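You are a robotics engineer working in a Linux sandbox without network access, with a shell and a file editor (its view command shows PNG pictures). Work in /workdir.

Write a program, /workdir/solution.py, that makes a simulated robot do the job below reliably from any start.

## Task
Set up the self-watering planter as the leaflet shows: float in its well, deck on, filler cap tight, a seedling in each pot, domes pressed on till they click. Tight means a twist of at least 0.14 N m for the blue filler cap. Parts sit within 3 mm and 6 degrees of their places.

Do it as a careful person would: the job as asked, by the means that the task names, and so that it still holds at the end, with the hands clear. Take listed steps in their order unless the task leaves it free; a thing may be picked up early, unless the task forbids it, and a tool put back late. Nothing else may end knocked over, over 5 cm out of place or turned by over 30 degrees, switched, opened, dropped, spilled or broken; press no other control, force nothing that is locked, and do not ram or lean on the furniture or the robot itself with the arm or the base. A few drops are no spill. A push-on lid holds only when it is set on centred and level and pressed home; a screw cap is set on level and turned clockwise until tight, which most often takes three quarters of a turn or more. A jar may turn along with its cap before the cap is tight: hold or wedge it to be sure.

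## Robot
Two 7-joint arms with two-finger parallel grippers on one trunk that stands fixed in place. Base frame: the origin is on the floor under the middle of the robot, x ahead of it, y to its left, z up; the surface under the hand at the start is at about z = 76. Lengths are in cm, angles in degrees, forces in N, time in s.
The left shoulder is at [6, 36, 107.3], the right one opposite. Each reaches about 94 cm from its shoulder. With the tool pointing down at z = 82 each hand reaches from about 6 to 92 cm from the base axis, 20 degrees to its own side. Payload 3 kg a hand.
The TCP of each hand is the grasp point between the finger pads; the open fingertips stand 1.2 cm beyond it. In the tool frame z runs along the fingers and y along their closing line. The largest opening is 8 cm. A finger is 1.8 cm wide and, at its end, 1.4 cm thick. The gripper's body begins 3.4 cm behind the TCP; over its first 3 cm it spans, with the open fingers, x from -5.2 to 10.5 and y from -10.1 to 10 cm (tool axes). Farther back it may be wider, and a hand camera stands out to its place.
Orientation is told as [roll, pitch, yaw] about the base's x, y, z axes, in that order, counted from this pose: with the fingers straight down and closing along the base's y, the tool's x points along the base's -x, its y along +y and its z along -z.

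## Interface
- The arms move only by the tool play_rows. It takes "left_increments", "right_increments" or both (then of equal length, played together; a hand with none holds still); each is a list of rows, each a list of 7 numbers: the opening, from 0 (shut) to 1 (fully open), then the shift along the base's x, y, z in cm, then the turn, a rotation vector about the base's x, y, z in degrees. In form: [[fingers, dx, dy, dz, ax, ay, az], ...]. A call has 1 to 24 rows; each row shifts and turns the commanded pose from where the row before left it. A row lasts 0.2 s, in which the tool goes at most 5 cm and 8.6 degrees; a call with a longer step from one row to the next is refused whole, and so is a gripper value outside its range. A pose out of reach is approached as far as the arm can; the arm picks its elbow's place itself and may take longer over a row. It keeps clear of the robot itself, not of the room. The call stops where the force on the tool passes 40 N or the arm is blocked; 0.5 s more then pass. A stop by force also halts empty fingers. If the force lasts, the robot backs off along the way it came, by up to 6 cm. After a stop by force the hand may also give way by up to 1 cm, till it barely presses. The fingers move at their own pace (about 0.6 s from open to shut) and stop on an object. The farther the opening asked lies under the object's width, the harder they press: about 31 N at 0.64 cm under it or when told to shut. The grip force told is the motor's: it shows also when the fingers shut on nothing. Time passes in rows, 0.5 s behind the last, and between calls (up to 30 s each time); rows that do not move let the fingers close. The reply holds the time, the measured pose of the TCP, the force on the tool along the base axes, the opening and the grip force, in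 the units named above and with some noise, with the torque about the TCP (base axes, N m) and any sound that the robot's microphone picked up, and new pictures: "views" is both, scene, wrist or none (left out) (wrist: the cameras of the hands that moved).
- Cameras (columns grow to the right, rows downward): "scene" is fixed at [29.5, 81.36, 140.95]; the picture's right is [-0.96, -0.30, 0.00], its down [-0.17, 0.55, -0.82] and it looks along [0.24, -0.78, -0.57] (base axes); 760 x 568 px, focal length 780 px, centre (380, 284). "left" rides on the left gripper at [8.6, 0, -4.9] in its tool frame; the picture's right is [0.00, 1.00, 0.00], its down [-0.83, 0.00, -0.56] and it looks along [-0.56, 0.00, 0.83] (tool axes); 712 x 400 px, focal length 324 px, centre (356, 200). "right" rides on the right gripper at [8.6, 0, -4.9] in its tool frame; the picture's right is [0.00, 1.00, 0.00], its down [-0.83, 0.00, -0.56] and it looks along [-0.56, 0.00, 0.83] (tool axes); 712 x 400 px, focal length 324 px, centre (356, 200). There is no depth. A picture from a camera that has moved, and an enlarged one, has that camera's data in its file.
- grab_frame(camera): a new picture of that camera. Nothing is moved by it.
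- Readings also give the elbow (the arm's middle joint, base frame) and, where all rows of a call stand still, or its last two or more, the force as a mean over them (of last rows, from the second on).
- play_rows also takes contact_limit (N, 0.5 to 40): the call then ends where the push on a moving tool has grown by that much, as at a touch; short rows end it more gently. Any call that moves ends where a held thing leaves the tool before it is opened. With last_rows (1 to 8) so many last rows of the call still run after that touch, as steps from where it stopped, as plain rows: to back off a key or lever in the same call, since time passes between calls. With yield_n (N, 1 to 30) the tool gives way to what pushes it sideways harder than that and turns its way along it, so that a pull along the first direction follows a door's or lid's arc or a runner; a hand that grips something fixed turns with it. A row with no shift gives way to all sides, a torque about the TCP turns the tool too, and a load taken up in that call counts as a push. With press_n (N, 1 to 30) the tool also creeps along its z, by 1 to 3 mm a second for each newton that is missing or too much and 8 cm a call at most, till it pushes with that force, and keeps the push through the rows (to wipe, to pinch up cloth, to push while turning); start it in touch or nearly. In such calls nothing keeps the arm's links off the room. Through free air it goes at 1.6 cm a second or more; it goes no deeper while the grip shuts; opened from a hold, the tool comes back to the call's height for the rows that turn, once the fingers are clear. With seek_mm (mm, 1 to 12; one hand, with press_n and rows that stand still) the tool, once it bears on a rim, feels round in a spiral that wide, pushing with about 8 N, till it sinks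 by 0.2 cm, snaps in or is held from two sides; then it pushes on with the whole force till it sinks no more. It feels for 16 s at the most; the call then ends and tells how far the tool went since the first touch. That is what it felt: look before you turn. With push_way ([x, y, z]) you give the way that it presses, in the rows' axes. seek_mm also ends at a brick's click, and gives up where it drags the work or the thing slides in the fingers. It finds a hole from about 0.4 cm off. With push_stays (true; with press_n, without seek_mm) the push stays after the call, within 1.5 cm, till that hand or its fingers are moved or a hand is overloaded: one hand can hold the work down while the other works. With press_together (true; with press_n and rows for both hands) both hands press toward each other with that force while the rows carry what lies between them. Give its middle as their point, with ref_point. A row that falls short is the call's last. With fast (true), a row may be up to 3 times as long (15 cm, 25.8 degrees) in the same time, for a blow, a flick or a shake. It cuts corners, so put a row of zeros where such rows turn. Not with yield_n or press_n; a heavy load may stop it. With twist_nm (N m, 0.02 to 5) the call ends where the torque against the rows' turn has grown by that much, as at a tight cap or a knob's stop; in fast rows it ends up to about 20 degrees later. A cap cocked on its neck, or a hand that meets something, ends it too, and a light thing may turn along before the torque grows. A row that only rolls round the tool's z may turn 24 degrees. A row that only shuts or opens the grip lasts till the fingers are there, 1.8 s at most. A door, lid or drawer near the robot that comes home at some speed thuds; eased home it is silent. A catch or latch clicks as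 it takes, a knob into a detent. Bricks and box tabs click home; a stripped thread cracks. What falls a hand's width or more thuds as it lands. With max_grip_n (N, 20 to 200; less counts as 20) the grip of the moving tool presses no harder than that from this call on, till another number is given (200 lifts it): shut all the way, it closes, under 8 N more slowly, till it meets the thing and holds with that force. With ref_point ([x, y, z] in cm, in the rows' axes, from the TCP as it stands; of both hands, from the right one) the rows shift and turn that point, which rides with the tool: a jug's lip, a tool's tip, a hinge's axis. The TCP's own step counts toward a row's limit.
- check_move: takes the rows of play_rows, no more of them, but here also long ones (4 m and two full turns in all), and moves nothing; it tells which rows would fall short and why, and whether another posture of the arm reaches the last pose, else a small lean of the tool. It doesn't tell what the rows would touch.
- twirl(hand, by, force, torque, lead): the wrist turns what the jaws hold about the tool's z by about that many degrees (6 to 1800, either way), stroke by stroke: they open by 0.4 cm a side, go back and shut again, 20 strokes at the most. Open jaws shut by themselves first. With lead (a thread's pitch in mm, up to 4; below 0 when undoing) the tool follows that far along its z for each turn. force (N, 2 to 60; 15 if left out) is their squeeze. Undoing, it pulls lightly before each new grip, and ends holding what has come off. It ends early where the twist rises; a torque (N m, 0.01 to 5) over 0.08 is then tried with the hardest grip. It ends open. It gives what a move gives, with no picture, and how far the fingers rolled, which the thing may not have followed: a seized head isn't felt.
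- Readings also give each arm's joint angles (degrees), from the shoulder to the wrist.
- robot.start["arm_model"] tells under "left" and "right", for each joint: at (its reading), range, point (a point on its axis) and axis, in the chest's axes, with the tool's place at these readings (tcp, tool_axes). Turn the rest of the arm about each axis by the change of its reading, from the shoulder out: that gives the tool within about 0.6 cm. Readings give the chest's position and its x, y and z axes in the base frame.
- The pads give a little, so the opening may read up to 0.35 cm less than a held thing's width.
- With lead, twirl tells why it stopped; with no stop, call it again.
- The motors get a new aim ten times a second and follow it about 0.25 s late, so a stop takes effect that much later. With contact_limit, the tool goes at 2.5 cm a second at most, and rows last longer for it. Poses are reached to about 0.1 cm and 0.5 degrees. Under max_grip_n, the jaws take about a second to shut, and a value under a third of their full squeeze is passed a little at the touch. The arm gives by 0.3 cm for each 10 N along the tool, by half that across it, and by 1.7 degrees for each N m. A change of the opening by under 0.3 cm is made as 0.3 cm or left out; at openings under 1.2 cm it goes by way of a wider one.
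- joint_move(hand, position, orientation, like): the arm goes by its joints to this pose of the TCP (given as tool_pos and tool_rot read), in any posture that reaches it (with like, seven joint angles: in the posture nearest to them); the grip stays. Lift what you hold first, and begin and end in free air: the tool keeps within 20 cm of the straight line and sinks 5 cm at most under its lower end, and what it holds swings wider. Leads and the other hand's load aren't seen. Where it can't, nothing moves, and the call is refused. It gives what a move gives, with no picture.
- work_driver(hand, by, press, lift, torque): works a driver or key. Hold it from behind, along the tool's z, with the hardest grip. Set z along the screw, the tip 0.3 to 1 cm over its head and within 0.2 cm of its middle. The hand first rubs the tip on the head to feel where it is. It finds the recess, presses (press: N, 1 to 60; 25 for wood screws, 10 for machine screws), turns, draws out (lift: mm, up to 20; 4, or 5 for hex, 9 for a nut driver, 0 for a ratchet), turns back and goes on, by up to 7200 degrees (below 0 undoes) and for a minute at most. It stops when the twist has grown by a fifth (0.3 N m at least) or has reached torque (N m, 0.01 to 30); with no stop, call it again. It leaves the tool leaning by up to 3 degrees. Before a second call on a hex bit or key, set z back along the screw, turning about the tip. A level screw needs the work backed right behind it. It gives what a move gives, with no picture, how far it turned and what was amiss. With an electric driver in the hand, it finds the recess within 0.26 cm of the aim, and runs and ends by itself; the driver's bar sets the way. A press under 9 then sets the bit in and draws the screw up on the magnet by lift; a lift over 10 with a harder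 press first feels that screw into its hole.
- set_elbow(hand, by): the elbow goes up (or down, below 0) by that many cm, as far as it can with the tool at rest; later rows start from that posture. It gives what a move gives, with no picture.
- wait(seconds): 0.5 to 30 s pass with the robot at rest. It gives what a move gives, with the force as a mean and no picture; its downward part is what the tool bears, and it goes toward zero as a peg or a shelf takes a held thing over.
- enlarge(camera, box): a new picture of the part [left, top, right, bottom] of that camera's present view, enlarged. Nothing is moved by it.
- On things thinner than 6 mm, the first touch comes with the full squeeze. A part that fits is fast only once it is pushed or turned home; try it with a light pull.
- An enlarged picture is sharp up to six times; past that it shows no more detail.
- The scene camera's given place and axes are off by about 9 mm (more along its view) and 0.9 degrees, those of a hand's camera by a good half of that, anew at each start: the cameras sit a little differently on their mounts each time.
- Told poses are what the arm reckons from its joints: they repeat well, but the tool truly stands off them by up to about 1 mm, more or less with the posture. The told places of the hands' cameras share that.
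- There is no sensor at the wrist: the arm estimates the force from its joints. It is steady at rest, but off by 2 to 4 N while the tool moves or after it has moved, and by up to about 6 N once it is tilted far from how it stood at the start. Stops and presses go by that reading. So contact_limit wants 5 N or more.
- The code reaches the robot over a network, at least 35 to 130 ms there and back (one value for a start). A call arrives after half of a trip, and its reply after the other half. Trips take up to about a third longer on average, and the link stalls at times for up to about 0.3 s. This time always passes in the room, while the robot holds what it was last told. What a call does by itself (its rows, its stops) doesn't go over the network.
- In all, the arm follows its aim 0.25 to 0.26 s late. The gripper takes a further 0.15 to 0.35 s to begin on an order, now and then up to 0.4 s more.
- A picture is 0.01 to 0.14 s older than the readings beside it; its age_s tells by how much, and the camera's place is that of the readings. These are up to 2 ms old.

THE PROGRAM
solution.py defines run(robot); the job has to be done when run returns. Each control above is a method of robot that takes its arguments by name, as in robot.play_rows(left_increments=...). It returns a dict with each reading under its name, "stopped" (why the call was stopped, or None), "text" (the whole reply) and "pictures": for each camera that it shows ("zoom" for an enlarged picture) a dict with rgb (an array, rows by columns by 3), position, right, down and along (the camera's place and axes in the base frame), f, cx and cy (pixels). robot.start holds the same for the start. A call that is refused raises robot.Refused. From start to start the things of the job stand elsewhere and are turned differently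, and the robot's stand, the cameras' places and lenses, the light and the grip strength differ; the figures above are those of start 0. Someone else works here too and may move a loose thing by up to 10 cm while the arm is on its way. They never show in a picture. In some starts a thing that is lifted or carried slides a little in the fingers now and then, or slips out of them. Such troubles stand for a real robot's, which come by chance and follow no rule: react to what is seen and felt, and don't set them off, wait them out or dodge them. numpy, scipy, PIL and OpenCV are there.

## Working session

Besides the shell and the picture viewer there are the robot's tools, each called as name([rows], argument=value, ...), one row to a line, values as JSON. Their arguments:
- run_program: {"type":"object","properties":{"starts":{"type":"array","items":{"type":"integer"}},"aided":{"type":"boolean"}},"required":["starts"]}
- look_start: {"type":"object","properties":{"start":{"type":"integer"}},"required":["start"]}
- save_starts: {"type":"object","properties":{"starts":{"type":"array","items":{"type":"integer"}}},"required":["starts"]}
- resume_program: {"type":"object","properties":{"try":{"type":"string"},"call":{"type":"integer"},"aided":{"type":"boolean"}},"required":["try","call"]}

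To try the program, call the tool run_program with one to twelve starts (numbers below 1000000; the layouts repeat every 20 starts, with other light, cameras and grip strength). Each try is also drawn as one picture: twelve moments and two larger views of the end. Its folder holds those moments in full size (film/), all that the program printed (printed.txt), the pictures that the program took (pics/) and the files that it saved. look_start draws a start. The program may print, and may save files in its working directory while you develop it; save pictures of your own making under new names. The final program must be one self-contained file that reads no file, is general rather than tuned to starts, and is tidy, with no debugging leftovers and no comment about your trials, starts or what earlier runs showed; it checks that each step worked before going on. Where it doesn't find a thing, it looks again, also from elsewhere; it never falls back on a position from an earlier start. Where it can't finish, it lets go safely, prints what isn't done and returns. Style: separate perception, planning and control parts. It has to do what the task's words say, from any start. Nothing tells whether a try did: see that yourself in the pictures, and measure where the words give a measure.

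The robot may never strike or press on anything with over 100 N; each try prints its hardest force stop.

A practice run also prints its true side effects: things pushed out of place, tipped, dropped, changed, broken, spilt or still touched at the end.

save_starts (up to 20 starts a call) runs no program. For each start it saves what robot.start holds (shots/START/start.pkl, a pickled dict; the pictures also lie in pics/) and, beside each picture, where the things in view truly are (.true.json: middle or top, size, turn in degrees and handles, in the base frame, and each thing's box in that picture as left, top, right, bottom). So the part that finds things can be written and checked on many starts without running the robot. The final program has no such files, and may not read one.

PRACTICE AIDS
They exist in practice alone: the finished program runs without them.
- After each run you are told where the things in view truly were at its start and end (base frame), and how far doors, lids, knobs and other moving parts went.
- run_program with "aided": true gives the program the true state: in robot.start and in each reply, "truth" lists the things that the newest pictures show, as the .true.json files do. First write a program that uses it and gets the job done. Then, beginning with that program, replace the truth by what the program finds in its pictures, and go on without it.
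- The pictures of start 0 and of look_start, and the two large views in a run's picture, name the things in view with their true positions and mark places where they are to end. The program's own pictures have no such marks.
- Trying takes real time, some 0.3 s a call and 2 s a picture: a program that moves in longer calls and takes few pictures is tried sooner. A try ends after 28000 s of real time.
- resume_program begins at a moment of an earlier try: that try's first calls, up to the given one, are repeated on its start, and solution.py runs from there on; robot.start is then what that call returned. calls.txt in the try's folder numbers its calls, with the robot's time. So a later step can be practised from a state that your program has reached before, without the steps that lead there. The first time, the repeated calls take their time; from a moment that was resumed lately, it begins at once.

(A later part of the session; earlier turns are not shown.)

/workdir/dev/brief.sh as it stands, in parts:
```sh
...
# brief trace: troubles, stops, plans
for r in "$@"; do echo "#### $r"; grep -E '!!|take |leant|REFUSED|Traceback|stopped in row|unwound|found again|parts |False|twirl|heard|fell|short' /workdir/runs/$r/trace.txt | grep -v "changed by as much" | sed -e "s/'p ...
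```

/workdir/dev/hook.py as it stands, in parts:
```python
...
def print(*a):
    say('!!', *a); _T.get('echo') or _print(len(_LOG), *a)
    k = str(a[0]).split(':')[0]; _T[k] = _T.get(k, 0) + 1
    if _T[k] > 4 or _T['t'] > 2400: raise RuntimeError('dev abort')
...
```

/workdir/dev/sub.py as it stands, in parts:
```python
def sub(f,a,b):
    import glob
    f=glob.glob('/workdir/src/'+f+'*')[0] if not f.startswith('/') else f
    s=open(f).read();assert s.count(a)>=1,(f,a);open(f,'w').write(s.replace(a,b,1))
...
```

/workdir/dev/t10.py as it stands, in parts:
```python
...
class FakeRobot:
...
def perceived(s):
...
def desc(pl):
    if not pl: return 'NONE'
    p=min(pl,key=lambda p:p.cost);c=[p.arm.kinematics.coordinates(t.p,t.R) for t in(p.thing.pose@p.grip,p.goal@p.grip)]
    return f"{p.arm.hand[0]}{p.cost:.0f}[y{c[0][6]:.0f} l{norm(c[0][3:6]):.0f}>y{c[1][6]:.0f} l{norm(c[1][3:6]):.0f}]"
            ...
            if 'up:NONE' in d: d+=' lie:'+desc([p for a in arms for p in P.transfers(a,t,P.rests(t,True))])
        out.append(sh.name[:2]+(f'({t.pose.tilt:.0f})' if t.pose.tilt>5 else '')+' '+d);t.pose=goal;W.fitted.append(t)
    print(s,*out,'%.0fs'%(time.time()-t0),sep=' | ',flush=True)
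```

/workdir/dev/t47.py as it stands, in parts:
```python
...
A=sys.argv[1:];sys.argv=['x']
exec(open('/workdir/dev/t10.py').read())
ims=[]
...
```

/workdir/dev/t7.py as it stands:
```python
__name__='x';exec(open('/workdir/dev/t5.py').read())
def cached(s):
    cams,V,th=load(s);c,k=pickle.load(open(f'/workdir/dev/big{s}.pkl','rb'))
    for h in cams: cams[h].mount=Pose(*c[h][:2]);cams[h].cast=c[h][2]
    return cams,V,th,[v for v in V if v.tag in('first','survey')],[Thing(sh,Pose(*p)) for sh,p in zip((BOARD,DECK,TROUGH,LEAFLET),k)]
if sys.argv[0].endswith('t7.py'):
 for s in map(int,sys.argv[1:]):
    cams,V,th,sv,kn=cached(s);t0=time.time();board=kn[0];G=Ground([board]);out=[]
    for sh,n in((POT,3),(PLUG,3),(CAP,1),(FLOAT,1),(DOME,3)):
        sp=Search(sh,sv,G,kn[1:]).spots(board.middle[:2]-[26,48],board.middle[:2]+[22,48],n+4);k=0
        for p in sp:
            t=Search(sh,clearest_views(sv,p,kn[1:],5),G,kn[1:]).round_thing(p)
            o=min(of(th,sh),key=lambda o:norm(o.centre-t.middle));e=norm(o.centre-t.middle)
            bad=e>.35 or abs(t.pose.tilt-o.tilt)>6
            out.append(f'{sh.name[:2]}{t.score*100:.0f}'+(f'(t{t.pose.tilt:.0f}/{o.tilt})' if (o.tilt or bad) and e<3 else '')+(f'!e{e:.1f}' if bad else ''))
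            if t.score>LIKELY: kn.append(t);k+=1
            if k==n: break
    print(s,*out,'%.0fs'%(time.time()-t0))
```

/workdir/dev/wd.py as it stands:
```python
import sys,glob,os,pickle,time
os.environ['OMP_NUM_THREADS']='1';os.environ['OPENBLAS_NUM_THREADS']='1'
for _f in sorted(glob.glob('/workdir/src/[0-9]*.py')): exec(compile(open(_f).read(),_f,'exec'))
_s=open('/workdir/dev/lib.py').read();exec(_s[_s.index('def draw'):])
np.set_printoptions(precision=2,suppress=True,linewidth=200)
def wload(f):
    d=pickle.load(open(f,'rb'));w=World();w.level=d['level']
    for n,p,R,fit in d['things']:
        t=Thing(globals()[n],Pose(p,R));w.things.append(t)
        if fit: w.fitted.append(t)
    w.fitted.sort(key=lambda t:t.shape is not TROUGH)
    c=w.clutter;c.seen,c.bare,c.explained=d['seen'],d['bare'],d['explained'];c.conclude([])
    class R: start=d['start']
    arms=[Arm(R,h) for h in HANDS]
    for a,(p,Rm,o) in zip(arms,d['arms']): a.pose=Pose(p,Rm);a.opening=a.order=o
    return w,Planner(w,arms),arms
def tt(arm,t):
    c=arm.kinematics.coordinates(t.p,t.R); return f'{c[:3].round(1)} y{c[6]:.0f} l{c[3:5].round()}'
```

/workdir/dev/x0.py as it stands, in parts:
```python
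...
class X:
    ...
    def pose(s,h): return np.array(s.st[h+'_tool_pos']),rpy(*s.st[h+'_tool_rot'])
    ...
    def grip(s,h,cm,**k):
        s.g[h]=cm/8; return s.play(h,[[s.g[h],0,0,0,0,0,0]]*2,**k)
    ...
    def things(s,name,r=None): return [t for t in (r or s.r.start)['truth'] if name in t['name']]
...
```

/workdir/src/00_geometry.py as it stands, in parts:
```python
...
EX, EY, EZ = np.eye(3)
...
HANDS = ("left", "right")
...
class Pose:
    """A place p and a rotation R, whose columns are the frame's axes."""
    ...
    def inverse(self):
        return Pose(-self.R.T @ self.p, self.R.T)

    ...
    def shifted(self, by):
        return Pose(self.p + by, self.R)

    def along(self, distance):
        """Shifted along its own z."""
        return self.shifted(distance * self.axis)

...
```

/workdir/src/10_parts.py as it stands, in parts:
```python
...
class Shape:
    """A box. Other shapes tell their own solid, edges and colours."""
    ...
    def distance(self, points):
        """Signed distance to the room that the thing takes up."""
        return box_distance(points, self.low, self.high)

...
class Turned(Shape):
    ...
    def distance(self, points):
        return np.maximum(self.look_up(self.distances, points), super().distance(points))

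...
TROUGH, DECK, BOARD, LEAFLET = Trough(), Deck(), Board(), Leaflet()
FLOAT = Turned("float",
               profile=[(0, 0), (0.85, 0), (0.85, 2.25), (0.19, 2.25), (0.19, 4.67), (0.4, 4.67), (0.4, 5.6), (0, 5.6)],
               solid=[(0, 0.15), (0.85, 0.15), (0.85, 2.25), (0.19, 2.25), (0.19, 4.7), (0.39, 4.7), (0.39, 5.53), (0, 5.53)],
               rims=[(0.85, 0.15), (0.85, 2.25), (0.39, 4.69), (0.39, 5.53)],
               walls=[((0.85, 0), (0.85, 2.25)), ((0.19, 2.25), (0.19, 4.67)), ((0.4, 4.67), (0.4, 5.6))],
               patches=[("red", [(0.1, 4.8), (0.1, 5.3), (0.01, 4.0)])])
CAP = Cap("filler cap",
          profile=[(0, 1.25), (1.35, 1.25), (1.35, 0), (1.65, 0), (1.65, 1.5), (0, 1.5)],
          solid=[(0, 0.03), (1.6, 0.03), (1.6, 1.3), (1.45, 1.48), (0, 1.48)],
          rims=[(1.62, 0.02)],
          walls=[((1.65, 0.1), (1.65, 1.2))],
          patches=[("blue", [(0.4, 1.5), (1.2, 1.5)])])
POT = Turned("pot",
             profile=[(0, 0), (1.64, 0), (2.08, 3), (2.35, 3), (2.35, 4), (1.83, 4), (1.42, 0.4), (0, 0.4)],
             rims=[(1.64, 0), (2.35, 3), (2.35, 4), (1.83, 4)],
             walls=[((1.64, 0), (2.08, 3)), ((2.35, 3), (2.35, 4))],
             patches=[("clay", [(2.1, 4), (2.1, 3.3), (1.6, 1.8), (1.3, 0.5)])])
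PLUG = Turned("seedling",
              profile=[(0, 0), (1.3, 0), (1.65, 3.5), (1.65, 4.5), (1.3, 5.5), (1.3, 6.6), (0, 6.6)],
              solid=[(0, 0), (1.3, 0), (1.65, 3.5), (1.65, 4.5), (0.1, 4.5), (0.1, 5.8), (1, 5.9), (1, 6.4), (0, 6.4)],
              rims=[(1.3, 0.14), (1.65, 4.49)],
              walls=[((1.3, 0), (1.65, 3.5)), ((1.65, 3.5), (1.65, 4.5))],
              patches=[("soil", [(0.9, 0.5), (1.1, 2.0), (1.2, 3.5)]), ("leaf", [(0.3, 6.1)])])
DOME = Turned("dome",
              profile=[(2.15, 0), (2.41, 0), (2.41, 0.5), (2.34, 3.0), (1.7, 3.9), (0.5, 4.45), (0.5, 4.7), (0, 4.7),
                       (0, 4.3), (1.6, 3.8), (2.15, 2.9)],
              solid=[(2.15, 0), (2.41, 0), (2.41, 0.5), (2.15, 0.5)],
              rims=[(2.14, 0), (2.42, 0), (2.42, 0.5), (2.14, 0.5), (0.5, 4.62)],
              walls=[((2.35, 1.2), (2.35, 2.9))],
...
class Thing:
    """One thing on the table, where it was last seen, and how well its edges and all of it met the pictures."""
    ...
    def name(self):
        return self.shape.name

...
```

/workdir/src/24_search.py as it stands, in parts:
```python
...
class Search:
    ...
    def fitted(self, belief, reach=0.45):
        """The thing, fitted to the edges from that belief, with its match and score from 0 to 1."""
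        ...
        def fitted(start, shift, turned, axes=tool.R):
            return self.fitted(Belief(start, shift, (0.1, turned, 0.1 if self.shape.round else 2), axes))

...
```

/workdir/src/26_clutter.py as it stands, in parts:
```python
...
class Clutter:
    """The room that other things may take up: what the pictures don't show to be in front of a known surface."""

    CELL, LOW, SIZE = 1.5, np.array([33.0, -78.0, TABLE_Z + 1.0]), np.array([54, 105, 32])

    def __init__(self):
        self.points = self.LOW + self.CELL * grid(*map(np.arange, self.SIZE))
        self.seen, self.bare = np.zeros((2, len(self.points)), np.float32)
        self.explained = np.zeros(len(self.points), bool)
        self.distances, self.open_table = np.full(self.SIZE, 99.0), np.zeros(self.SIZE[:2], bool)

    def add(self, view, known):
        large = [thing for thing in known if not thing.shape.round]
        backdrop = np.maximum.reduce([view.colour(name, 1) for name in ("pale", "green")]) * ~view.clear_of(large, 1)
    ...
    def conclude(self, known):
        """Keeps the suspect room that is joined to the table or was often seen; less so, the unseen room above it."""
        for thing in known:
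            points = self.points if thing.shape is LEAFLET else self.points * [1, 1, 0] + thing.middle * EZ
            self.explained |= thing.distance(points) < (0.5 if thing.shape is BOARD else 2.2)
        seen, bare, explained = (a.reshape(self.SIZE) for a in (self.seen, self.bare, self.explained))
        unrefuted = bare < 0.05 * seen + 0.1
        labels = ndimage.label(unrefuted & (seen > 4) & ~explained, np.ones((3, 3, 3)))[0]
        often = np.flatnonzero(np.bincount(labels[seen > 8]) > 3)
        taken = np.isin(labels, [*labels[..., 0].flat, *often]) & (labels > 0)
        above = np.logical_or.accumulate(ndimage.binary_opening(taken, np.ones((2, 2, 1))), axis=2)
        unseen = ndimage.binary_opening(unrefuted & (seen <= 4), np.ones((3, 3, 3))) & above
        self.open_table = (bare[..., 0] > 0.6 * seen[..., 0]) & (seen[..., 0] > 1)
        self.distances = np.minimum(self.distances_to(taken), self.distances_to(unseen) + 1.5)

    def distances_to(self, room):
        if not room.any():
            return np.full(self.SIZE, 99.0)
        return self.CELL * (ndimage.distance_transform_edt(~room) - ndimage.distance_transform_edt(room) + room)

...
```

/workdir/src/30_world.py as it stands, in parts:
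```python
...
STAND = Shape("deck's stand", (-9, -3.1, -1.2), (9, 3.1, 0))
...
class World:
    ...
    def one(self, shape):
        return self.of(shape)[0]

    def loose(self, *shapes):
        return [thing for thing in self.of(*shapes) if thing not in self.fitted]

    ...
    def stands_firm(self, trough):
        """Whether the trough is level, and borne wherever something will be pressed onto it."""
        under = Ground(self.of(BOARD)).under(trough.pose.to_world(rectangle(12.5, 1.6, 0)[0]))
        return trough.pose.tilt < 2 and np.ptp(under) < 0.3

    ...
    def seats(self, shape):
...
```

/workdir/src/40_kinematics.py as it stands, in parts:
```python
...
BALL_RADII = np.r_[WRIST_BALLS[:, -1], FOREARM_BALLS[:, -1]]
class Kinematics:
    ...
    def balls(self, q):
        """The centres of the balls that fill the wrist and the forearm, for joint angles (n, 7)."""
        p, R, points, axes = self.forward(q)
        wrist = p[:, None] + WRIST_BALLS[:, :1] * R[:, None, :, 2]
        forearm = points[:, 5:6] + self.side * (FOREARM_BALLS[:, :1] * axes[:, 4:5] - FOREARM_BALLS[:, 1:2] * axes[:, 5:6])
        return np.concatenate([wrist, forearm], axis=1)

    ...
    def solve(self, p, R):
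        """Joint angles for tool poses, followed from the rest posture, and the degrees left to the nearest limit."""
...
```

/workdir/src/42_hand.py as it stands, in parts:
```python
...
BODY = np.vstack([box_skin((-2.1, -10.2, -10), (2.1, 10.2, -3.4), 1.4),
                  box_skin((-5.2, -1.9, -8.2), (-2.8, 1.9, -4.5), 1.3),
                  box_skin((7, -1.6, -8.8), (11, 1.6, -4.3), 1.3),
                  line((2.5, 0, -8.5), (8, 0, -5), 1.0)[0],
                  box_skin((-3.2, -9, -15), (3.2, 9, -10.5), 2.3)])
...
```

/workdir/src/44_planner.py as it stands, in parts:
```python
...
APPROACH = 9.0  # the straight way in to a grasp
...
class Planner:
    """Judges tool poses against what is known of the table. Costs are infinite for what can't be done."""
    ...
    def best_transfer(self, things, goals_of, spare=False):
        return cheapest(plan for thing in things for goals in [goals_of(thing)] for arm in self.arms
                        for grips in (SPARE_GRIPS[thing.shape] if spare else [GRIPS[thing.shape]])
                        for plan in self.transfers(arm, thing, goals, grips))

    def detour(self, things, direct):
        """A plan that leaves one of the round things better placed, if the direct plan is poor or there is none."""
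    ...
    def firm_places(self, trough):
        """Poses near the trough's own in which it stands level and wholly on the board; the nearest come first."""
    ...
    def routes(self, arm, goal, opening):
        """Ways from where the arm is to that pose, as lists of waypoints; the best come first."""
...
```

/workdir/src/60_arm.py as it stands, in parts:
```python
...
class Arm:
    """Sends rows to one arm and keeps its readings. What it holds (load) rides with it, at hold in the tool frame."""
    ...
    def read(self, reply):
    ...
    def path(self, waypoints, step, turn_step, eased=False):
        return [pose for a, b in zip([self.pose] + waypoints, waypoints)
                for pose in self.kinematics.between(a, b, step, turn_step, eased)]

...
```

View /workdir/v/a.png

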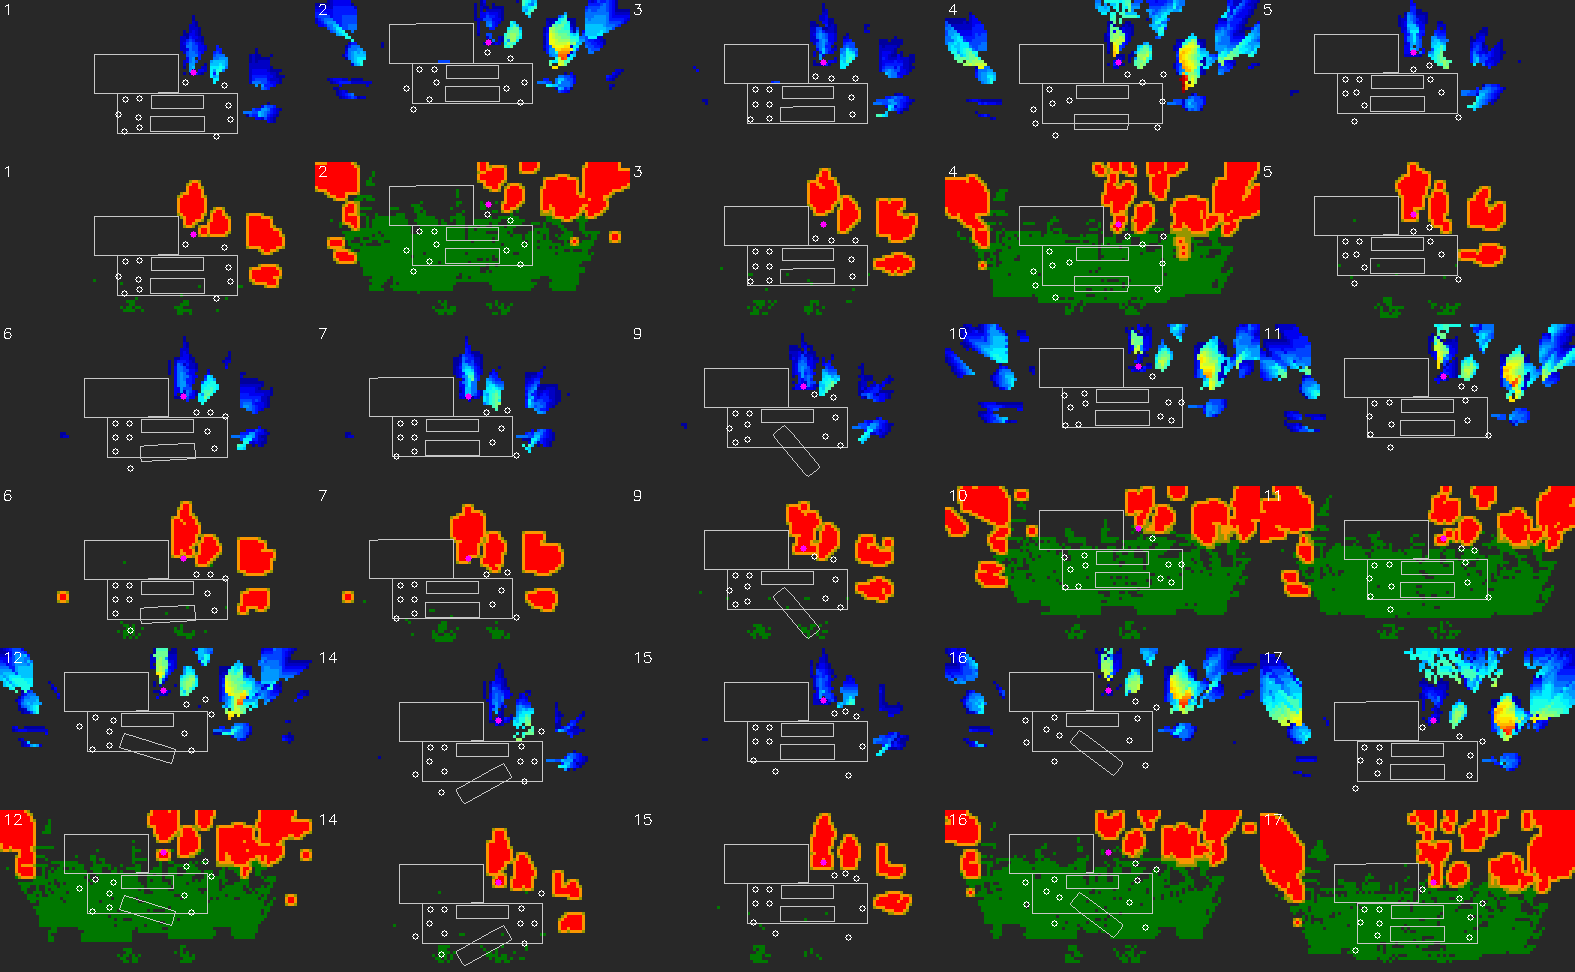

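```bash
cd /workdir && cat > dev/t48.py <<'E'
"offline job plans with routes; clearance to the soda head"
import sys
A=sys.argv[1:];sys.argv=['x']
exec(open('/workdir/dev/t10.py').read())
_s=open('/workdir/dev/wd.py').read();exec(_s[_s.index('def wload'):])
HEAD=Shape('head',(20.3,-12,110.5),(36,-4,119))
def clearance(arm,poses,head):
    p,R=np.array([q.p for q in poses]),np.array([q.R for q in poses])
    q,_=arm.kinematics.solve(p,R)
    return min((head.distance(arm.kinematics.balls(q))-BALL_RADII).min(),head.distance(BODY@R.transpose(0,2,1)+p[:,None]).min())
def go(P,arm,goal,op,head):
    ws=P.routes(arm,goal,op)
    if not ws: arm.pose=goal;return -99
    c=clearance(arm,arm.path(ws[0],2,8),head);arm.pose=goal;return c
for s in A:
    if s.isdigit(): W=perceived(int(s));r=FakeRobot(int(s));arms=[Arm(r,h) for h in HANDS];P=Planner(W,arms)
    else: W,P,arms=wload(s)
    t0=time.time();out=[];tr=W.one(TROUGH)
    head=Thing(HEAD,Pose([*(W.one(DECK).middle-[5.8,0,0])[:2],0]))
    for a in arms: a.pose=a.home
    if not W.stands_firm(tr): tr.pose=P.firm_places(tr)[0]
    W.fitted=[tr];W.level=tr.pose.p[2]
    for sh,n in((FLOAT,1),(DECK,1),(CAP,1),(POT,3),(PLUG,3),(DOME,3)):
      for i in range(n):
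        seat=W.seats(sh)[i];goal=seat.pose
        p=P.best_transfer(W.loose(sh),lambda t:[goal]);d=sh.round and P.detour(W.loose(sh),p);p=d or p
        if not p: out.append(sh.name[:2]+' NONE');t=W.loose(sh)[0]
        else:
            t,a=p.thing,p.arm
            for b in arms:
                if b is not a: b.pose=b.home
            tool=t.pose@p.grip
            c=min(go(P,a,tool.along(-APPROACH),p.grips.opening,head),clearance(a,[tool],head))
            a.pose=tool.shifted(3.5*EZ);a.load,a.hold=t,p.grip.inverse()
            c=min(c,go(P,a,(p.goal@p.grip).shifted((5+seat.entry)*EZ),p.grips.width,head));a.load=None
            if c<6 or p.cost>6: out.append(sh.name[:2]+(f'({t.pose.tilt:.0f})' if t.pose.tilt>5 else '')+('*' if d else '')+' '+desc([p])+f' H{c:.1f}')
            if t.shape is not sh: t=W.loose(sh)[0]
        if sh is DECK: W.things.append(Thing(STAND,t.pose))
        t.pose=goal;W.fitted.append(t)
    print(s[-22:],*out,'%.0fs'%(time.time()-t0),sep=' | ',flush=True)
E
(python dev/t48.py dev/wd_025_start1_102.pkl 2 4 10 > /tmp/a.txt 2>&1 & python dev/t48.py 11 12 16 17 > /tmp/b.txt 2>&1; wait); cat /tmp/a.txt /tmp/b.txt
```

```text
/wd_025_start1_102.pkl | fl r11[y75 l20>y165 l20] H-2.7 | 28s
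2 | de r8[y-0 l0>y-0 l0] H10.1 | po(79)* l8[y88 l29>y-45 l34] H24.0 | po(79)* r10[y180 l49>y3 l30] H39.5 | do r23[y210 l30>y165 l30] H11.6 | 21s
4 | fl r7[y75 l10>y120 l10] H12.2 | de l9[y0 l0>y-180 l0] H10.1 | fi(35) r11[y1 l15>y150 l50] H5.2 | po(79)* l7[y106 l49>y-63 l30] H22.1 | po(79)* l8[y86 l49>y-56 l30] H45.8 | se(83)* r13[y179 l53>y32 l30] H38.8 | do r6[y-90 l0>y-45 l0] H6.0 | do r7[y180 l10>y225 l10] H2.4 | 23s
10 | do r8[y0 l20>y45 l20] H10.8 | 19s
11 | de r6[y0 l0>y0 l0] H10.1 | fi r20[y-45 l10>y-45 l10] H4.2 | se(83)* r12[y2 l23>y-60 l60] H23.7 | 21s
12 | de l6[y-0 l0>y-2 l0] H10.2 | po(79)* l11[y-106 l24>y-196 l76] H-99.0 | se l2[y-0 l0>y0 l0] H-99.0 | do r7[y15 l20>y60 l20] H9.2 | do r14[y150 l40>y105 l40] H13.9 | 18s
16 | de l6[y0 l0>y-2 l0] H10.1 | po(79)* l8[y102 l39>y-49 l24] H20.9 | po(80)* l11[y-97 l29>y-205 l75] H-99.0 | se l2[y-0 l0>y-0 l0] H-99.0 | se(81)* r11[y181 l51>y-3 l30] H37.7 | do(150)* r9[y-9 l22>y145 l139] H-99.0 | 23s
17 | fl r24[y75 l30>y165 l30] H3.6 | de r7[y-0 l0>y-0 l0] H8.0 | po(79)* r11[y160 l49>y0 l14] H24.4 | 27s
```

```bash
cd /workdir && cat dev/sub.py && python - <<'E'
exec(open('/workdir/dev/sub.py').read())
sub('26','''        """Keeps the suspect room that is joined to the table or was often seen; less so, the unseen room above it."""''',
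'''        """Keeps the suspect room that is joined to the table or was often seen.

        The unseen room above it counts too, though less, and some way beside that, as a tall thing may overhang.
        """''')
sub('26','''        unseen = ndimage.binary_opening(unrefuted & (seen <= 4), np.ones((3, 3, 3))) & above
''','''        above = ndimage.distance_transform_edt(~above, (self.CELL, self.CELL, 99)) <= self.OVERHANG
        unseen = self.distances_to(ndimage.binary_opening(unrefuted & (seen <= 4), np.ones((3, 3, 3))) & above)
''')
sub('26','self.distances_to(unseen) + 1.5)','np.maximum(unseen, unseen / 2) + 1.5)')
sub('26','''np.array([54, 105, 32])
''','''np.array([54, 105, 32])
    OVERHANG = 9.0
''')
E
(python dev/t48.py dev/wd_025_start1_102.pkl 2 4 10 > /tmp/a.txt 2>&1 & python dev/t48.py 11 12 16 17 > /tmp/b.txt 2>&1; wait); cat /tmp/a.txt /tmp/b.txt; python dev/t47.py
```

```text
def sub(f,a,b):
    import glob
    f=glob.glob('/workdir/src/'+f+'*')[0] if not f.startswith('/') else f
    s=open(f).read();assert s.count(a)>=1,(f,a);open(f,'w').write(s.replace(a,b,1))
def between(f,a,b,new):
    import glob
    f=glob.glob('/workdir/src/'+f+'*')[0] if not f.startswith('/') else f
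    s=open(f).read();i=s.index(a);j=s.index(b,i) if b else len(s);open(f,'w').write(s[:i]+new+s[j:])
/wd_025_start1_102.pkl | fl r12[y30 l20>y120 l20] H8.1 | 29s
2 | de r8[y-0 l0>y-0 l0] H10.1 | po(79)* l8[y88 l29>y-45 l34] H24.0 | po(79)* r10[y180 l49>y3 l30] H39.5 | do r23[y210 l30>y165 l30] H11.6 | 21s
4 | fl r7[y75 l10>y120 l10] H12.2 | de l12[y0 l0>y-180 l0] H10.1 | fi(35) r11[y1 l15>y150 l50] H6.2 | po(79)* l8[y106 l39>y-48 l24] H22.1 | po(79)* l9[y-94 l19>y-131 l76] H40.9 | se(83)* r13[y179 l53>y32 l30] H38.8 | do r8[y150 l20>y195 l20] H12.4 | do r9[y195 l20>y240 l20] H11.1 | 26s
10 | do r8[y0 l20>y45 l20] H10.8 | 21s
11 | de r7[y0 l0>y0 l0] H10.1 | fi r22[y120 l20>y120 l20] H5.8 | se(83)* r12[y2 l23>y-60 l60] H23.7 | 22s
12 | fl r6[y-30 l10>y15 l10] H15.1 | de l8[y-0 l0>y-2 l0] H10.2 | po(79)* l11[y-106 l24>y-196 l76] H-99.0 | se l2[y-0 l0>y0 l0] H-99.0 | do r7[y15 l20>y60 l20] H14.1 | do r14[y150 l40>y105 l40] H13.9 | 18s
16 | de l6[y0 l0>y-2 l0] H10.1 | po(79)* l8[y-78 l19>y-186 l76] H-99.0 | po(80)* l11[y-97 l29>y-205 l75] H-99.0 | se l2[y-0 l0>y-0 l0] H-99.0 | se(81)* r11[y181 l51>y-3 l30] H37.7 | do(150)* r9[y-9 l22>y145 l139] H-99.0 | 25s
17 | fl r25[y60 l30>y150 l30] H6.0 | de r7[y-0 l0>y-0 l0] H10.1 | po(79)* r11[y160 l49>y0 l14] H24.4 | 31s
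```

View /workdir/v/a.png

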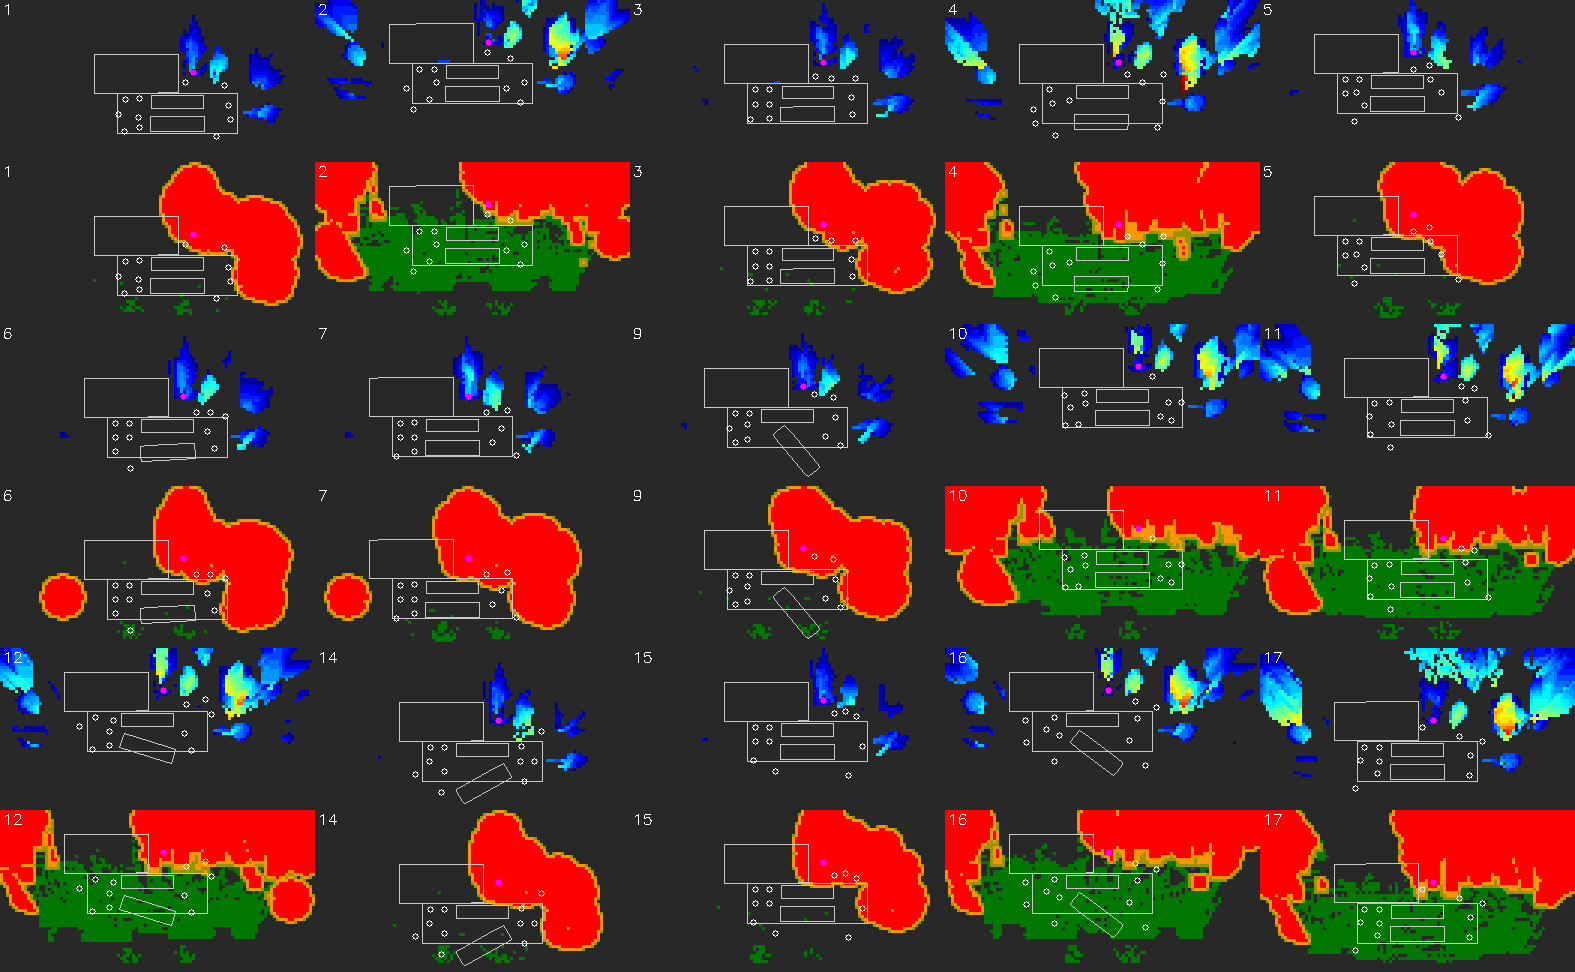

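```bash
cd /workdir && grep -H -B2 "slipped out" runs/0[12]*/trace.txt | cut -c1-260 | grep -v "^--" | sed 's/runs\///; s/\/trace.txt//' | head -80; ls runs/*/trace.txt | wc -l
```

```text
017_start9-  407 206   refit pot 2 s0.85 m0.87 n2 [61.2  29.16 79.06] t0  err[-0.1  -0.04 -0.04] tilt 0.0/0
017_start9-  419 213    play_rows {} stopped in row 5 (left hand): the held thing left the tool; the commanded pose is now the measured one [61.18, 29.11, 84.53] [0.1, 0.4, -2.1]
017_start9:  421 214 !! To put pot 1 in: the pot slipped out of the fingers.
019_start1-  497 292   refit seedling 2 s0.75 m0.76 n2 [54.77  9.26 80.36] t0  err[-0.03 -0.04 -0.04] tilt 0.0/0
019_start1-  508 299    play_rows {} stopped in row 7 (left hand): the held thing left the tool; the commanded pose is now the measured one [54.81, 9.25, 85.57] [1.2, -1.0, 0.7]
019_start1:  510 300 !! To put seedling 2 in: the seedling slipped out of the fingers.
020_start7-  363 195   refit pot 2 s0.81 m0.82 n2 [46.78 37.75 79.04] t0  err[-0.02 -0.05 -0.06] tilt 0.0/0
020_start7-  375 204    play_rows {} heard: thud / stopped in row 7 (left hand): the held thing left the tool; the commanded pose is now the measured one [47.82, 33.68, 92.45] [0.5, 0.5, 2.2]
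020_start7:  377 205 !! To put pot 1 in: the pot slipped out of the fingers.
024_start29-  480 290   refit pot 2 s0.83 m0.84 n2 [68.74 26.21 79.08] t0  err[-0.06  0.01 -0.02] tilt 0.0/0
024_start29-  490 297    play_rows {} stopped in row 5 (left hand): the held thing left the tool; the commanded pose is now the measured one [68.76, 26.17, 84.72] [-0.5, -2.6, -0.5]
024_start29:  492 298 !! To put pot 3 in: the pot slipped out of the fingers.
024_start35-  504 290   refit pot 2 s0.84 m0.85 n2 [73.72 16.21 79.14] t0  err[0.02 0.01 0.04] tilt 0.0/0
024_start35-  517 299    play_rows {} stopped in row 5 (left hand): the held thing left the tool; the commanded pose is now the measured one [73.55, 15.68, 92.37] [1.7, 1.6, 1.5]
024_start35:  518 300 !! To put pot 3 in: the pot slipped out of the fingers.
025_start11-  493 294   refit pot 2 s0.84 m0.84 n1 [73.74 21.23 79.11] t0  err[-0.06  0.03  0.01] tilt 0.0/0
025_start11-  503 301    play_rows {} stopped in row 5 (left hand): the held thing left the tool; the commanded pose is now the measured one [73.75, 21.27, 84.47] [1.1, 1.1, 1.5]
025_start11:  505 302 !! To put pot 3 in: the pot slipped out of the fingers.
025_start15-  782 460   refit seedling 2 s0.65 m0.68 n2 [51.32  5.84 77.71] t82  err[-0.08 -0.06  0.11] tilt 81.8/84
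025_start15-  793 467    play_rows {} stopped in row 7 (left hand): the held thing left the tool; the commanded pose is now the measured one [49.71, 5.93, 81.64] [1.0, -0.4, -0.4]
025_start15:  794 468 !! To put seedling 3 in: the seedling slipped out of the fingers.
025_start5-  254 165    play_rows {'contact_limit': 6.0} stopped in row 15 (right hand): the force on the tool changed by as much as was asked [61.62, -1.42, 85.15] [-1.0, -1.1, -2.5]
025_start5-  264 167    play_rows {'press_n': 8, 'seek_mm': 3, 'push_way': [1.8289865926087562e-05, -0.0006947192517636077, -0.9999997585152917]} the right tool went since the first touch: [-0.42, -0.12, -0.82] / stopped in row 6 (right hand): t
025_start5:  266 168 !! To put the float in its well: the float slipped out of the fingers.
025_start5-  494 272   refit pot 2 s0.82 m0.84 n1 [66.64 36.26 79.15] t0  err[0.04 0.06 0.05] tilt 0.0/0
025_start5-  504 279    play_rows {} stopped in row 7 (left hand): the held thing left the tool; the commanded pose is now the measured one [66.66, 36.23, 85.23] [0.7, 0.0, -1.2]
025_start5:  506 280 !! To put pot 1 in: the pot slipped out of the fingers.
66
```

```bash
cd /workdir && for r in 025_start1 025_start8 025_start3 025_start5; do echo "## $r"; tail -32 runs/$r/trace.txt | cut -c1-230 | grep -v "File\|^    [a-z]\|Traceback\|\^\^"; done
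```

```text
## 025_start1
<run_path>.Lost: no deck can be grasped

During handling of the above exception, another exception occurred:

    Job(robot).run()
RuntimeError: dev abort

## 025_start8
<run_path>.Lost: a dome is no longer where it was seen

During handling of the above exception, another exception occurred:

    Job(robot).run()
RuntimeError: dev abort

## 025_start3
<run_path>.Lost: the filler cap is no longer as it was seen

During handling of the above exception, another exception occurred:

    Job(robot).run()
RuntimeError: dev abort

## 025_start5
<run_path>.Lost: no pot can be grasped

During handling of the above exception, another exception occurred:

    Job(robot).run()
RuntimeError: dev abort
```

```bash
cd /workdir && for r in 025_start5; do echo "## $r"; grep -v "File\|^    [a-z]\|Traceback\|\^\^\|^$" runs/$r/trace.txt | cut -c1-330 | sed -n '8,110p'; done
```

```text
## 025_start5
  117 102   parts dome [([54.7, -20.5, 78.9], 0.83, 16), ([73.4, -6.7, 79.5], 0.81, 0), ([67.0, -12.0, 79.4], 0.77, 0)] doubt 0
  117 102 == stand the trough firmly
  117 102 == put the float in its well
  117 102 take right float w0.8 cost 7.6 [80.5 -6.1 81.5] y-30 l[-10. -17.] -> [61.3 -0.3 78. ] tilt 0>0
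  150 106   refit float 1 s0.69 m0.65 n9 [80.57 -6.1  78.84] t0  err[-0.03  0.1   0.04] tilt 0.0/0
  154 109   refit float 1 s0.73 m0.68 n3 [80.57 -6.09 78.85] t0  err[-0.03  0.11  0.05] tilt 0.0/0
  154 109   refit float 2 s0.75 m0.71 n1 [80.57 -6.1  78.85] t0  err[-0.03  0.1   0.05] tilt 0.0/0
  166 117 FAULT drop/float/0/0.97/0
  174 121 dropped [61.63 -0.41 88.28]  err[ 1.83 -0.71  6.18] tilt 0.4/53
  174 121 !! To put the float in its well: the float was dropped on purpose.
  184 130   planter ['0.71']  err[-0.01  0.06  0.06] tilt 0.0/0 yaw0.0
  184 130   seen_in float False [(0.16, 0.21, [-0.06, 0.01, 0.05], 0.0), (0.17, 0.23, [-0.37, -0.01, 0.18], 7.5)]
  184 130   parts float [([59.6, 0.3, 82.4], 0.65, 53)] doubt 2
  184 130 take right float w0.8 cost 8.2 [58.1  1.  84.6] y-23 l[ -9. -21.] -> [61.3 -0.3 78. ] tilt 53>0
  195 134   refit float 1 s0.72 m0.68 n2 [59.4   0.46 82.38] t53  err[-0.4   0.16  0.28] tilt 52.8/53
  200 137   refit float 1 s0.56 m0.50 n8 [60.1   0.14 82.22] t58  err[ 0.3  -0.16  0.12] tilt 58.5/53
  216 148   held float m0.42 slid [-0.06 -0.07 -0.07] [-0.    0.02 -0.  ]  err[ 0.11 -0.26 -0.15] tilt 0.1/8
  216 149   planter ['0.66', '0.66']  err[-0.    0.11  0.05] tilt 0.0/0 yaw0.1
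  216 149   base trough ['0.57'] [61.31 10.11 80.05]  err[0.01 0.11 0.05] tilt 0.0/0 yaw0.1
  223 153    play_rows {'contact_limit': 6.0} stopped in row 13 (right hand): the force on the tool changed by as much as was asked [61.5, -1.11, 85.73] [0.3, 0.2, -3.2]
  242 155    play_rows {'press_n': 8, 'seek_mm': 3, 'push_way': [2.7129317539395122e-05, -0.0007253240084592268, -0.999999736584507]} the right tool went since the first touch: [0.07, -0.09, -0.55] [61.5, -1.15, 85.22] [0.6, 1.4, 3.2]
  242 155   lowered left 1.79 off [ 0.08 -0.05  1.79] F [0.6 1.4 3.2] op 0.7 dq 44
  246 160   held float m0.47 slid [ 0.34 -0.07 -0.03] [-0.01  0.02 -0.  ]  err[ 0.09 -0.03 -0.51] tilt 0.3/8
  246 161   planter ['0.70', '0.70']  err[0.   0.12 0.05] tilt 0.0/0 yaw0.0
  246 161   base trough ['0.58'] [61.3  10.11 80.04]  err[0.   0.11 0.04] tilt 0.0/0 yaw0.0
  254 165    play_rows {'contact_limit': 6.0} stopped in row 15 (right hand): the force on the tool changed by as much as was asked [61.62, -1.42, 85.15] [-1.0, -1.1, -2.5]
  264 167    play_rows {'press_n': 8, 'seek_mm': 3, 'push_way': [1.8289865926087562e-05, -0.0006947192517636077, -0.9999997585152917]} the right tool went since the first touch: [-0.42, -0.12, -0.82] / stopped in row 6 (right hand): the held thing left the tool; the commanded pose is now the measured one [61.27, -1.51, 84.32] [0
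  266 168 !! To put the float in its well: the float slipped out of the fingers.
  283 175   unwound right [-10. -41. -20. 153. -14.  67. -20.]
  291 181   planter ['0.77']  err[-0.03  0.05  0.06] tilt 0.0/0 yaw-0.1
  291 181   seen_in float True [(0.63, 0.6, [0.08, 0.02, -0.03], 0.2), (0.63, 0.56, [-0.09, 0.18, 0.23], 3.5)]
  291 181 == put the deck on
  291 181 take left deck w2.2 cost 5.8 [72.3  9.3 79.7] y-0 l[-0. -0.] -> [61.3 10.2 82.5] tilt 0>0
  297 184   unwound right [-10. -41. -20. 152. -14.  67. -20.]
  301 188   refit deck 1 s0.80 m0.81 n1 [72.3  10.09 79.38] t0  err[0.   0.09 0.08] tilt 0.2/0 yaw0.0
  306 191   refit deck 1 s0.83 m0.87 n1 [72.29 10.12 79.39] t0  err[-0.01  0.12  0.09] tilt 0.2/0 yaw0.0
  306 191   refit deck 2 s0.85 m0.86 n1 [72.3  10.1  79.38] t0  err[-0.    0.1   0.08] tilt 0.2/0 yaw0.0
  319 201   held deck m0.82 slid [-0.03  0.09  0.03] [-0.01 -0.01  0.13]  err[-0.05  0.09  0.06] tilt 0.2/0 yaw-0.0
  319 202   planter ['0.84']  err[-0.01  0.09  0.04] tilt 0.0/0 yaw-0.1
  319 202   base trough ['0.84'] [61.29 10.19 80.04]  err[-0.01  0.09  0.04] tilt 0.0/0 yaw-0.1
  326 206   lowered left -0.01 off [-0.03  0.01 -0.01] F [ 1.5 -1.9 -0.3] op 2.1 dq 2
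  330 209   planter ['0.63', '0.86']  err[-0.01  0.08  0.04] tilt 0.0/0 yaw-0.1
  330 209   seen_in deck True [(0.82, 0.83, [-0.01, -0.0, -0.02], 0.3), (0.82, 0.84, [-0.02, 0.0, -0.04], 0.4)]
  330 209 == screw the filler cap tight
  330 209 take left filler cap w3.3 cost 7.7 [78.4  2.1 77.7] y-165 l[  5. -19.] -> [61.3 -0.2 84. ] tilt 0>0
  338 214   refit filler cap 1 s0.76 m0.72 n2 [78.54  1.91 76.84] t0  err[ 0.04 -0.09  0.14] tilt 0.0/0
  343 217   refit filler cap 1 s0.80 m0.77 n1 [78.54  1.94 76.84] t0  err[ 0.04 -0.06  0.14] tilt 0.0/0
  343 217   refit filler cap 2 s0.84 m0.82 n1 [78.54  1.93 76.86] t0  err[ 0.04 -0.07  0.16] tilt 0.0/0
  362 228   held filler cap m0.62 slid [0.   0.05 0.01] [0.   0.02 0.  ]  err[-0.02  0.    0.08] tilt 0.1/0
  362 229   planter ['0.80']  err[-0.    0.07  0.04] tilt 0.1/0 yaw-0.2
  362 229   base deck ['0.67'] [61.28 10.19 83.5 ]  err[-0.02  0.09  0.1 ] tilt 0.1/0 yaw-0.2
  369 233   lowered left 0.03 off [-0.04  0.03  0.03] F [-0.9 -0.5 -1.2] op 3.18 dq 1
  373 236   planter ['0.82']  err[-0.01  0.09  0.04] tilt 0.1/0 yaw-0.2
  373 236   seen_in filler cap True [(0.75, 0.71, [-0.03, -0.04, 0.04], 0.0), (0.76, 0.72, [-0.05, -0.07, 0.12], 0.5)]
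  382 242    play_rows {'contact_limit': 6.0} stopped in row 10 (left hand): the force on the tool changed by as much as was asked [61.36, 22.4, 84.12] [-1.6, -0.2, 0.6]
  388 247   refit filler cap 1 s0.74 m0.70 n2 [61.17 -0.18 84.74] t0  err[-0.03  0.02  0.14] tilt 0.1/0
  393 250   refit filler cap 1 s0.74 m0.70 n2 [61.15 -0.15 84.73] t0  err[-0.05  0.05  0.13] tilt 0.1/0
  393 250   refit filler cap 2 s0.80 m0.77 n1 [61.16 -0.17 84.73] t0  err[-0.04  0.03  0.13] tilt 0.1/0
  430 256    twirl {'hand': 'right', 'by': 360, 'force': 25, 'torque': 0.25, 'lead': 3} fingers rolled: 360.0 / strokes: 4 [61.17, -0.22, 85.2] [0.3, -0.2, -0.1]
  460 257    twirl {'hand': 'right', 'by': 360, 'force': 25, 'torque': 0.25, 'lead': 3} fingers rolled: 360.0 / strokes: 4 [61.07, -0.25, 84.87] [-0.4, -0.3, -1.4]
  473 258    twirl {'hand': 'right', 'by': 360, 'force': 25, 'torque': 0.25, 'lead': 3} fingers rolled: 2.0 / strokes: 2 / stopped: the twist at the wrist rose to the torque asked for [61.07, -0.25, 84.97] [0.1, 1.3, 1.7]
  479 263   planter ['0.84', '0.84']  err[-0.04  0.06  0.04] tilt 0.1/0 yaw-0.5
  479 263   seen_in filler cap True [(0.74, 0.7, [0.01, -0.04, -0.6], 0.3), (0.75, 0.71, [-0.0, -0.18, -0.51], 3.0)]
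  479 263 == put pot 1 in
  479 263 take left pot w4.7 cost 2.7 [66.5 36.2 81.5] y-60 l[-0.  0.] -> [61.3 19.  79.9] tilt 0>0
  488 269   refit pot 1 s0.77 m0.79 n2 [66.64 36.26 79.12] t0  err[0.04 0.06 0.02] tilt 0.0/0
  494 272   refit pot 1 s0.79 m0.81 n1 [66.64 36.26 79.14] t0  err[0.04 0.06 0.04] tilt 0.0/0
  494 272   refit pot 2 s0.82 m0.84 n1 [66.64 36.26 79.15] t0  err[0.04 0.06 0.05] tilt 0.0/0
  504 279    play_rows {} stopped in row 7 (left hand): the held thing left the tool; the commanded pose is now the measured one [66.66, 36.23, 85.23] [0.7, 0.0, -1.2]
  506 280 !! To put pot 1 in: the pot slipped out of the fingers.
  516 289   seen_in pot False [(0.16, 0.21, [0.16, -0.01, 0.06], 0.3), (0.18, 0.24, [0.66, -0.21, 0.22], 7.4)]
  516 289   seen_in pot False [(0.16, 0.21, [0.09, -0.0, 0.09], 0.3), (0.17, 0.23, [0.39, 0.09, -0.0], 0.8)]
  516 289   seen_in pot False [(0.14, 0.19, [0.0, 0.01, 0.06], 0.2), (0.19, 0.27, [0.05, 0.19, -0.16], 4.7)]
  516 289   parts pot [([73.7, 36.2, 79.1], 0.82, 0), ([52.7, 31.7, 78.0], 0.78, 79), ([66.7, 36.3, 79.1], 0.83, 0)] doubt 0
  516 289 take left pot w4.7 cost 2.7 [66.7 36.3 81.6] y-60 l[-0.  0.] -> [61.3 19.  79.9] tilt 0>0
  522 293   refit pot 1 s0.77 m0.79 n1 [66.73 36.32 79.1 ] t0  err[0.13 0.02 0.  ] tilt 0.0/0
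  527 296   refit pot 1 s0.79 m0.81 n1 [66.71 36.33 79.13] t0  err[0.11 0.03 0.03] tilt 0.0/0
  527 296   refit pot 2 s0.82 m0.85 n1 [66.72 36.33 79.13] t0  err[0.12 0.03 0.03] tilt 0.0/0
  542 306   held pot m0.76 slid [0.   0.09 0.  ] [ 0.05  0.03 -0.  ]  err[ 0.07 -0.01 -0.02] tilt 0.4/0
  542 307   planter ['0.88']  err[-0.03  0.06  0.04] tilt 0.1/0 yaw-0.5
  542 307   base deck ['0.87'] [61.27 10.16 83.5 ]  err[-0.03  0.06  0.1 ] tilt 0.0/0 yaw0.5
  551 311   lowered left 0.02 off [ 0.02 -0.01  0.02] F [1.  0.  0.7] op 4.44 dq 4
  555 314   planter ['0.88']  err[-0.01  0.07  0.04] tilt 0.1/0 yaw-0.4
  555 314   seen_in pot True [(0.75, 0.77, [-0.03, -0.0, -0.0], 0.1), (0.75, 0.77, [-0.04, -0.01, -0.0], 0.3)]
  555 314 == put pot 2 in
  555 314 take left pot w4.7 cost 4.0 [73.7 36.2 81.6] y0 l[-0.  0.] -> [61.3 12.6 79.9] tilt 0>0
  559 318   refit pot 1 s0.78 m0.77 n1 [73.75 36.29 79.12] t0  err[-0.05  0.09  0.02] tilt 0.0/0
  563 321   refit pot 1 s0.81 m0.82 n1 [73.74 36.3  79.13] t0  err[-0.06  0.1   0.03] tilt 0.0/0
  563 321   refit pot 2 s0.83 m0.83 n1 [73.74 36.29 79.13] t0  err[-0.06  0.09  0.03] tilt 0.0/0
  574 329 FAULT drop/pot/1/0.8/0
  581 333 dropped [63.35 16.46 90.01]  err[ 1.95 -2.44  8.11] tilt 0.4/0
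  581 333 !! To put pot 2 in: the pot was dropped on purpose.
  599 343   planter ['0.82', '0.82']  err[-0.07  0.    0.05] tilt 0.1/0 yaw-0.5
  599 343   seen_in pot False [(0.17, 0.23, [-0.11, 0.05, 0.01], 0.4), (0.19, 0.27, [-0.93, 0.17, -0.03], 13.4)]
  599 343   seen_in pot False [(0.15, 0.19, [-0.04, 0.1, 0.02], 0.4), (0.16, 0.21, [0.18, 0.4, -0.21], 6.3)]
  599 343   parts pot [([52.7, 31.7, 78.0], 0.78, 79), ([68.0, 5.5, 79.1], 0.69, 79)] doubt 1
  599 343 take left pot w4.7 cost 9.6 [50.5 31.  78.7] y11 l[ 18. -15.] -> [53.2 42.  76.5] tilt 79>16
  606 347   refit pot 1 s0.77 m0.76 n2 [52.65 31.76 78.02] t79  err[-0.05  0.06  0.02] tilt 78.9/79
  611 350   refit pot 1 s0.83 m0.83 n1 [52.68 31.79 78.02] t78  err[-0.02  0.09  0.02] tilt 78.1/79
  611 350   refit pot 2 s0.84 m0.84 n1 [52.66 31.77 78.03] t79  err[-0.04  0.07  0.03] tilt 78.9/79
  626 360   held pot m0.65 slid [0.   0.05 0.  ] [0.01 0.   0.01]  err[ 0.04  0.11 -0.06] tilt 15.8/16
  632 364   lowered left -0.01 off [ 0.07  0.01 -0.01] F [-0.2 -1.2 -0.9] op 4.48 dq 14
  636 367   refit pot 1 s0.79 m0.83 n1 [53.37 41.97 78.01] t0  err[0.07 0.07 0.01] tilt 0.0/0
```

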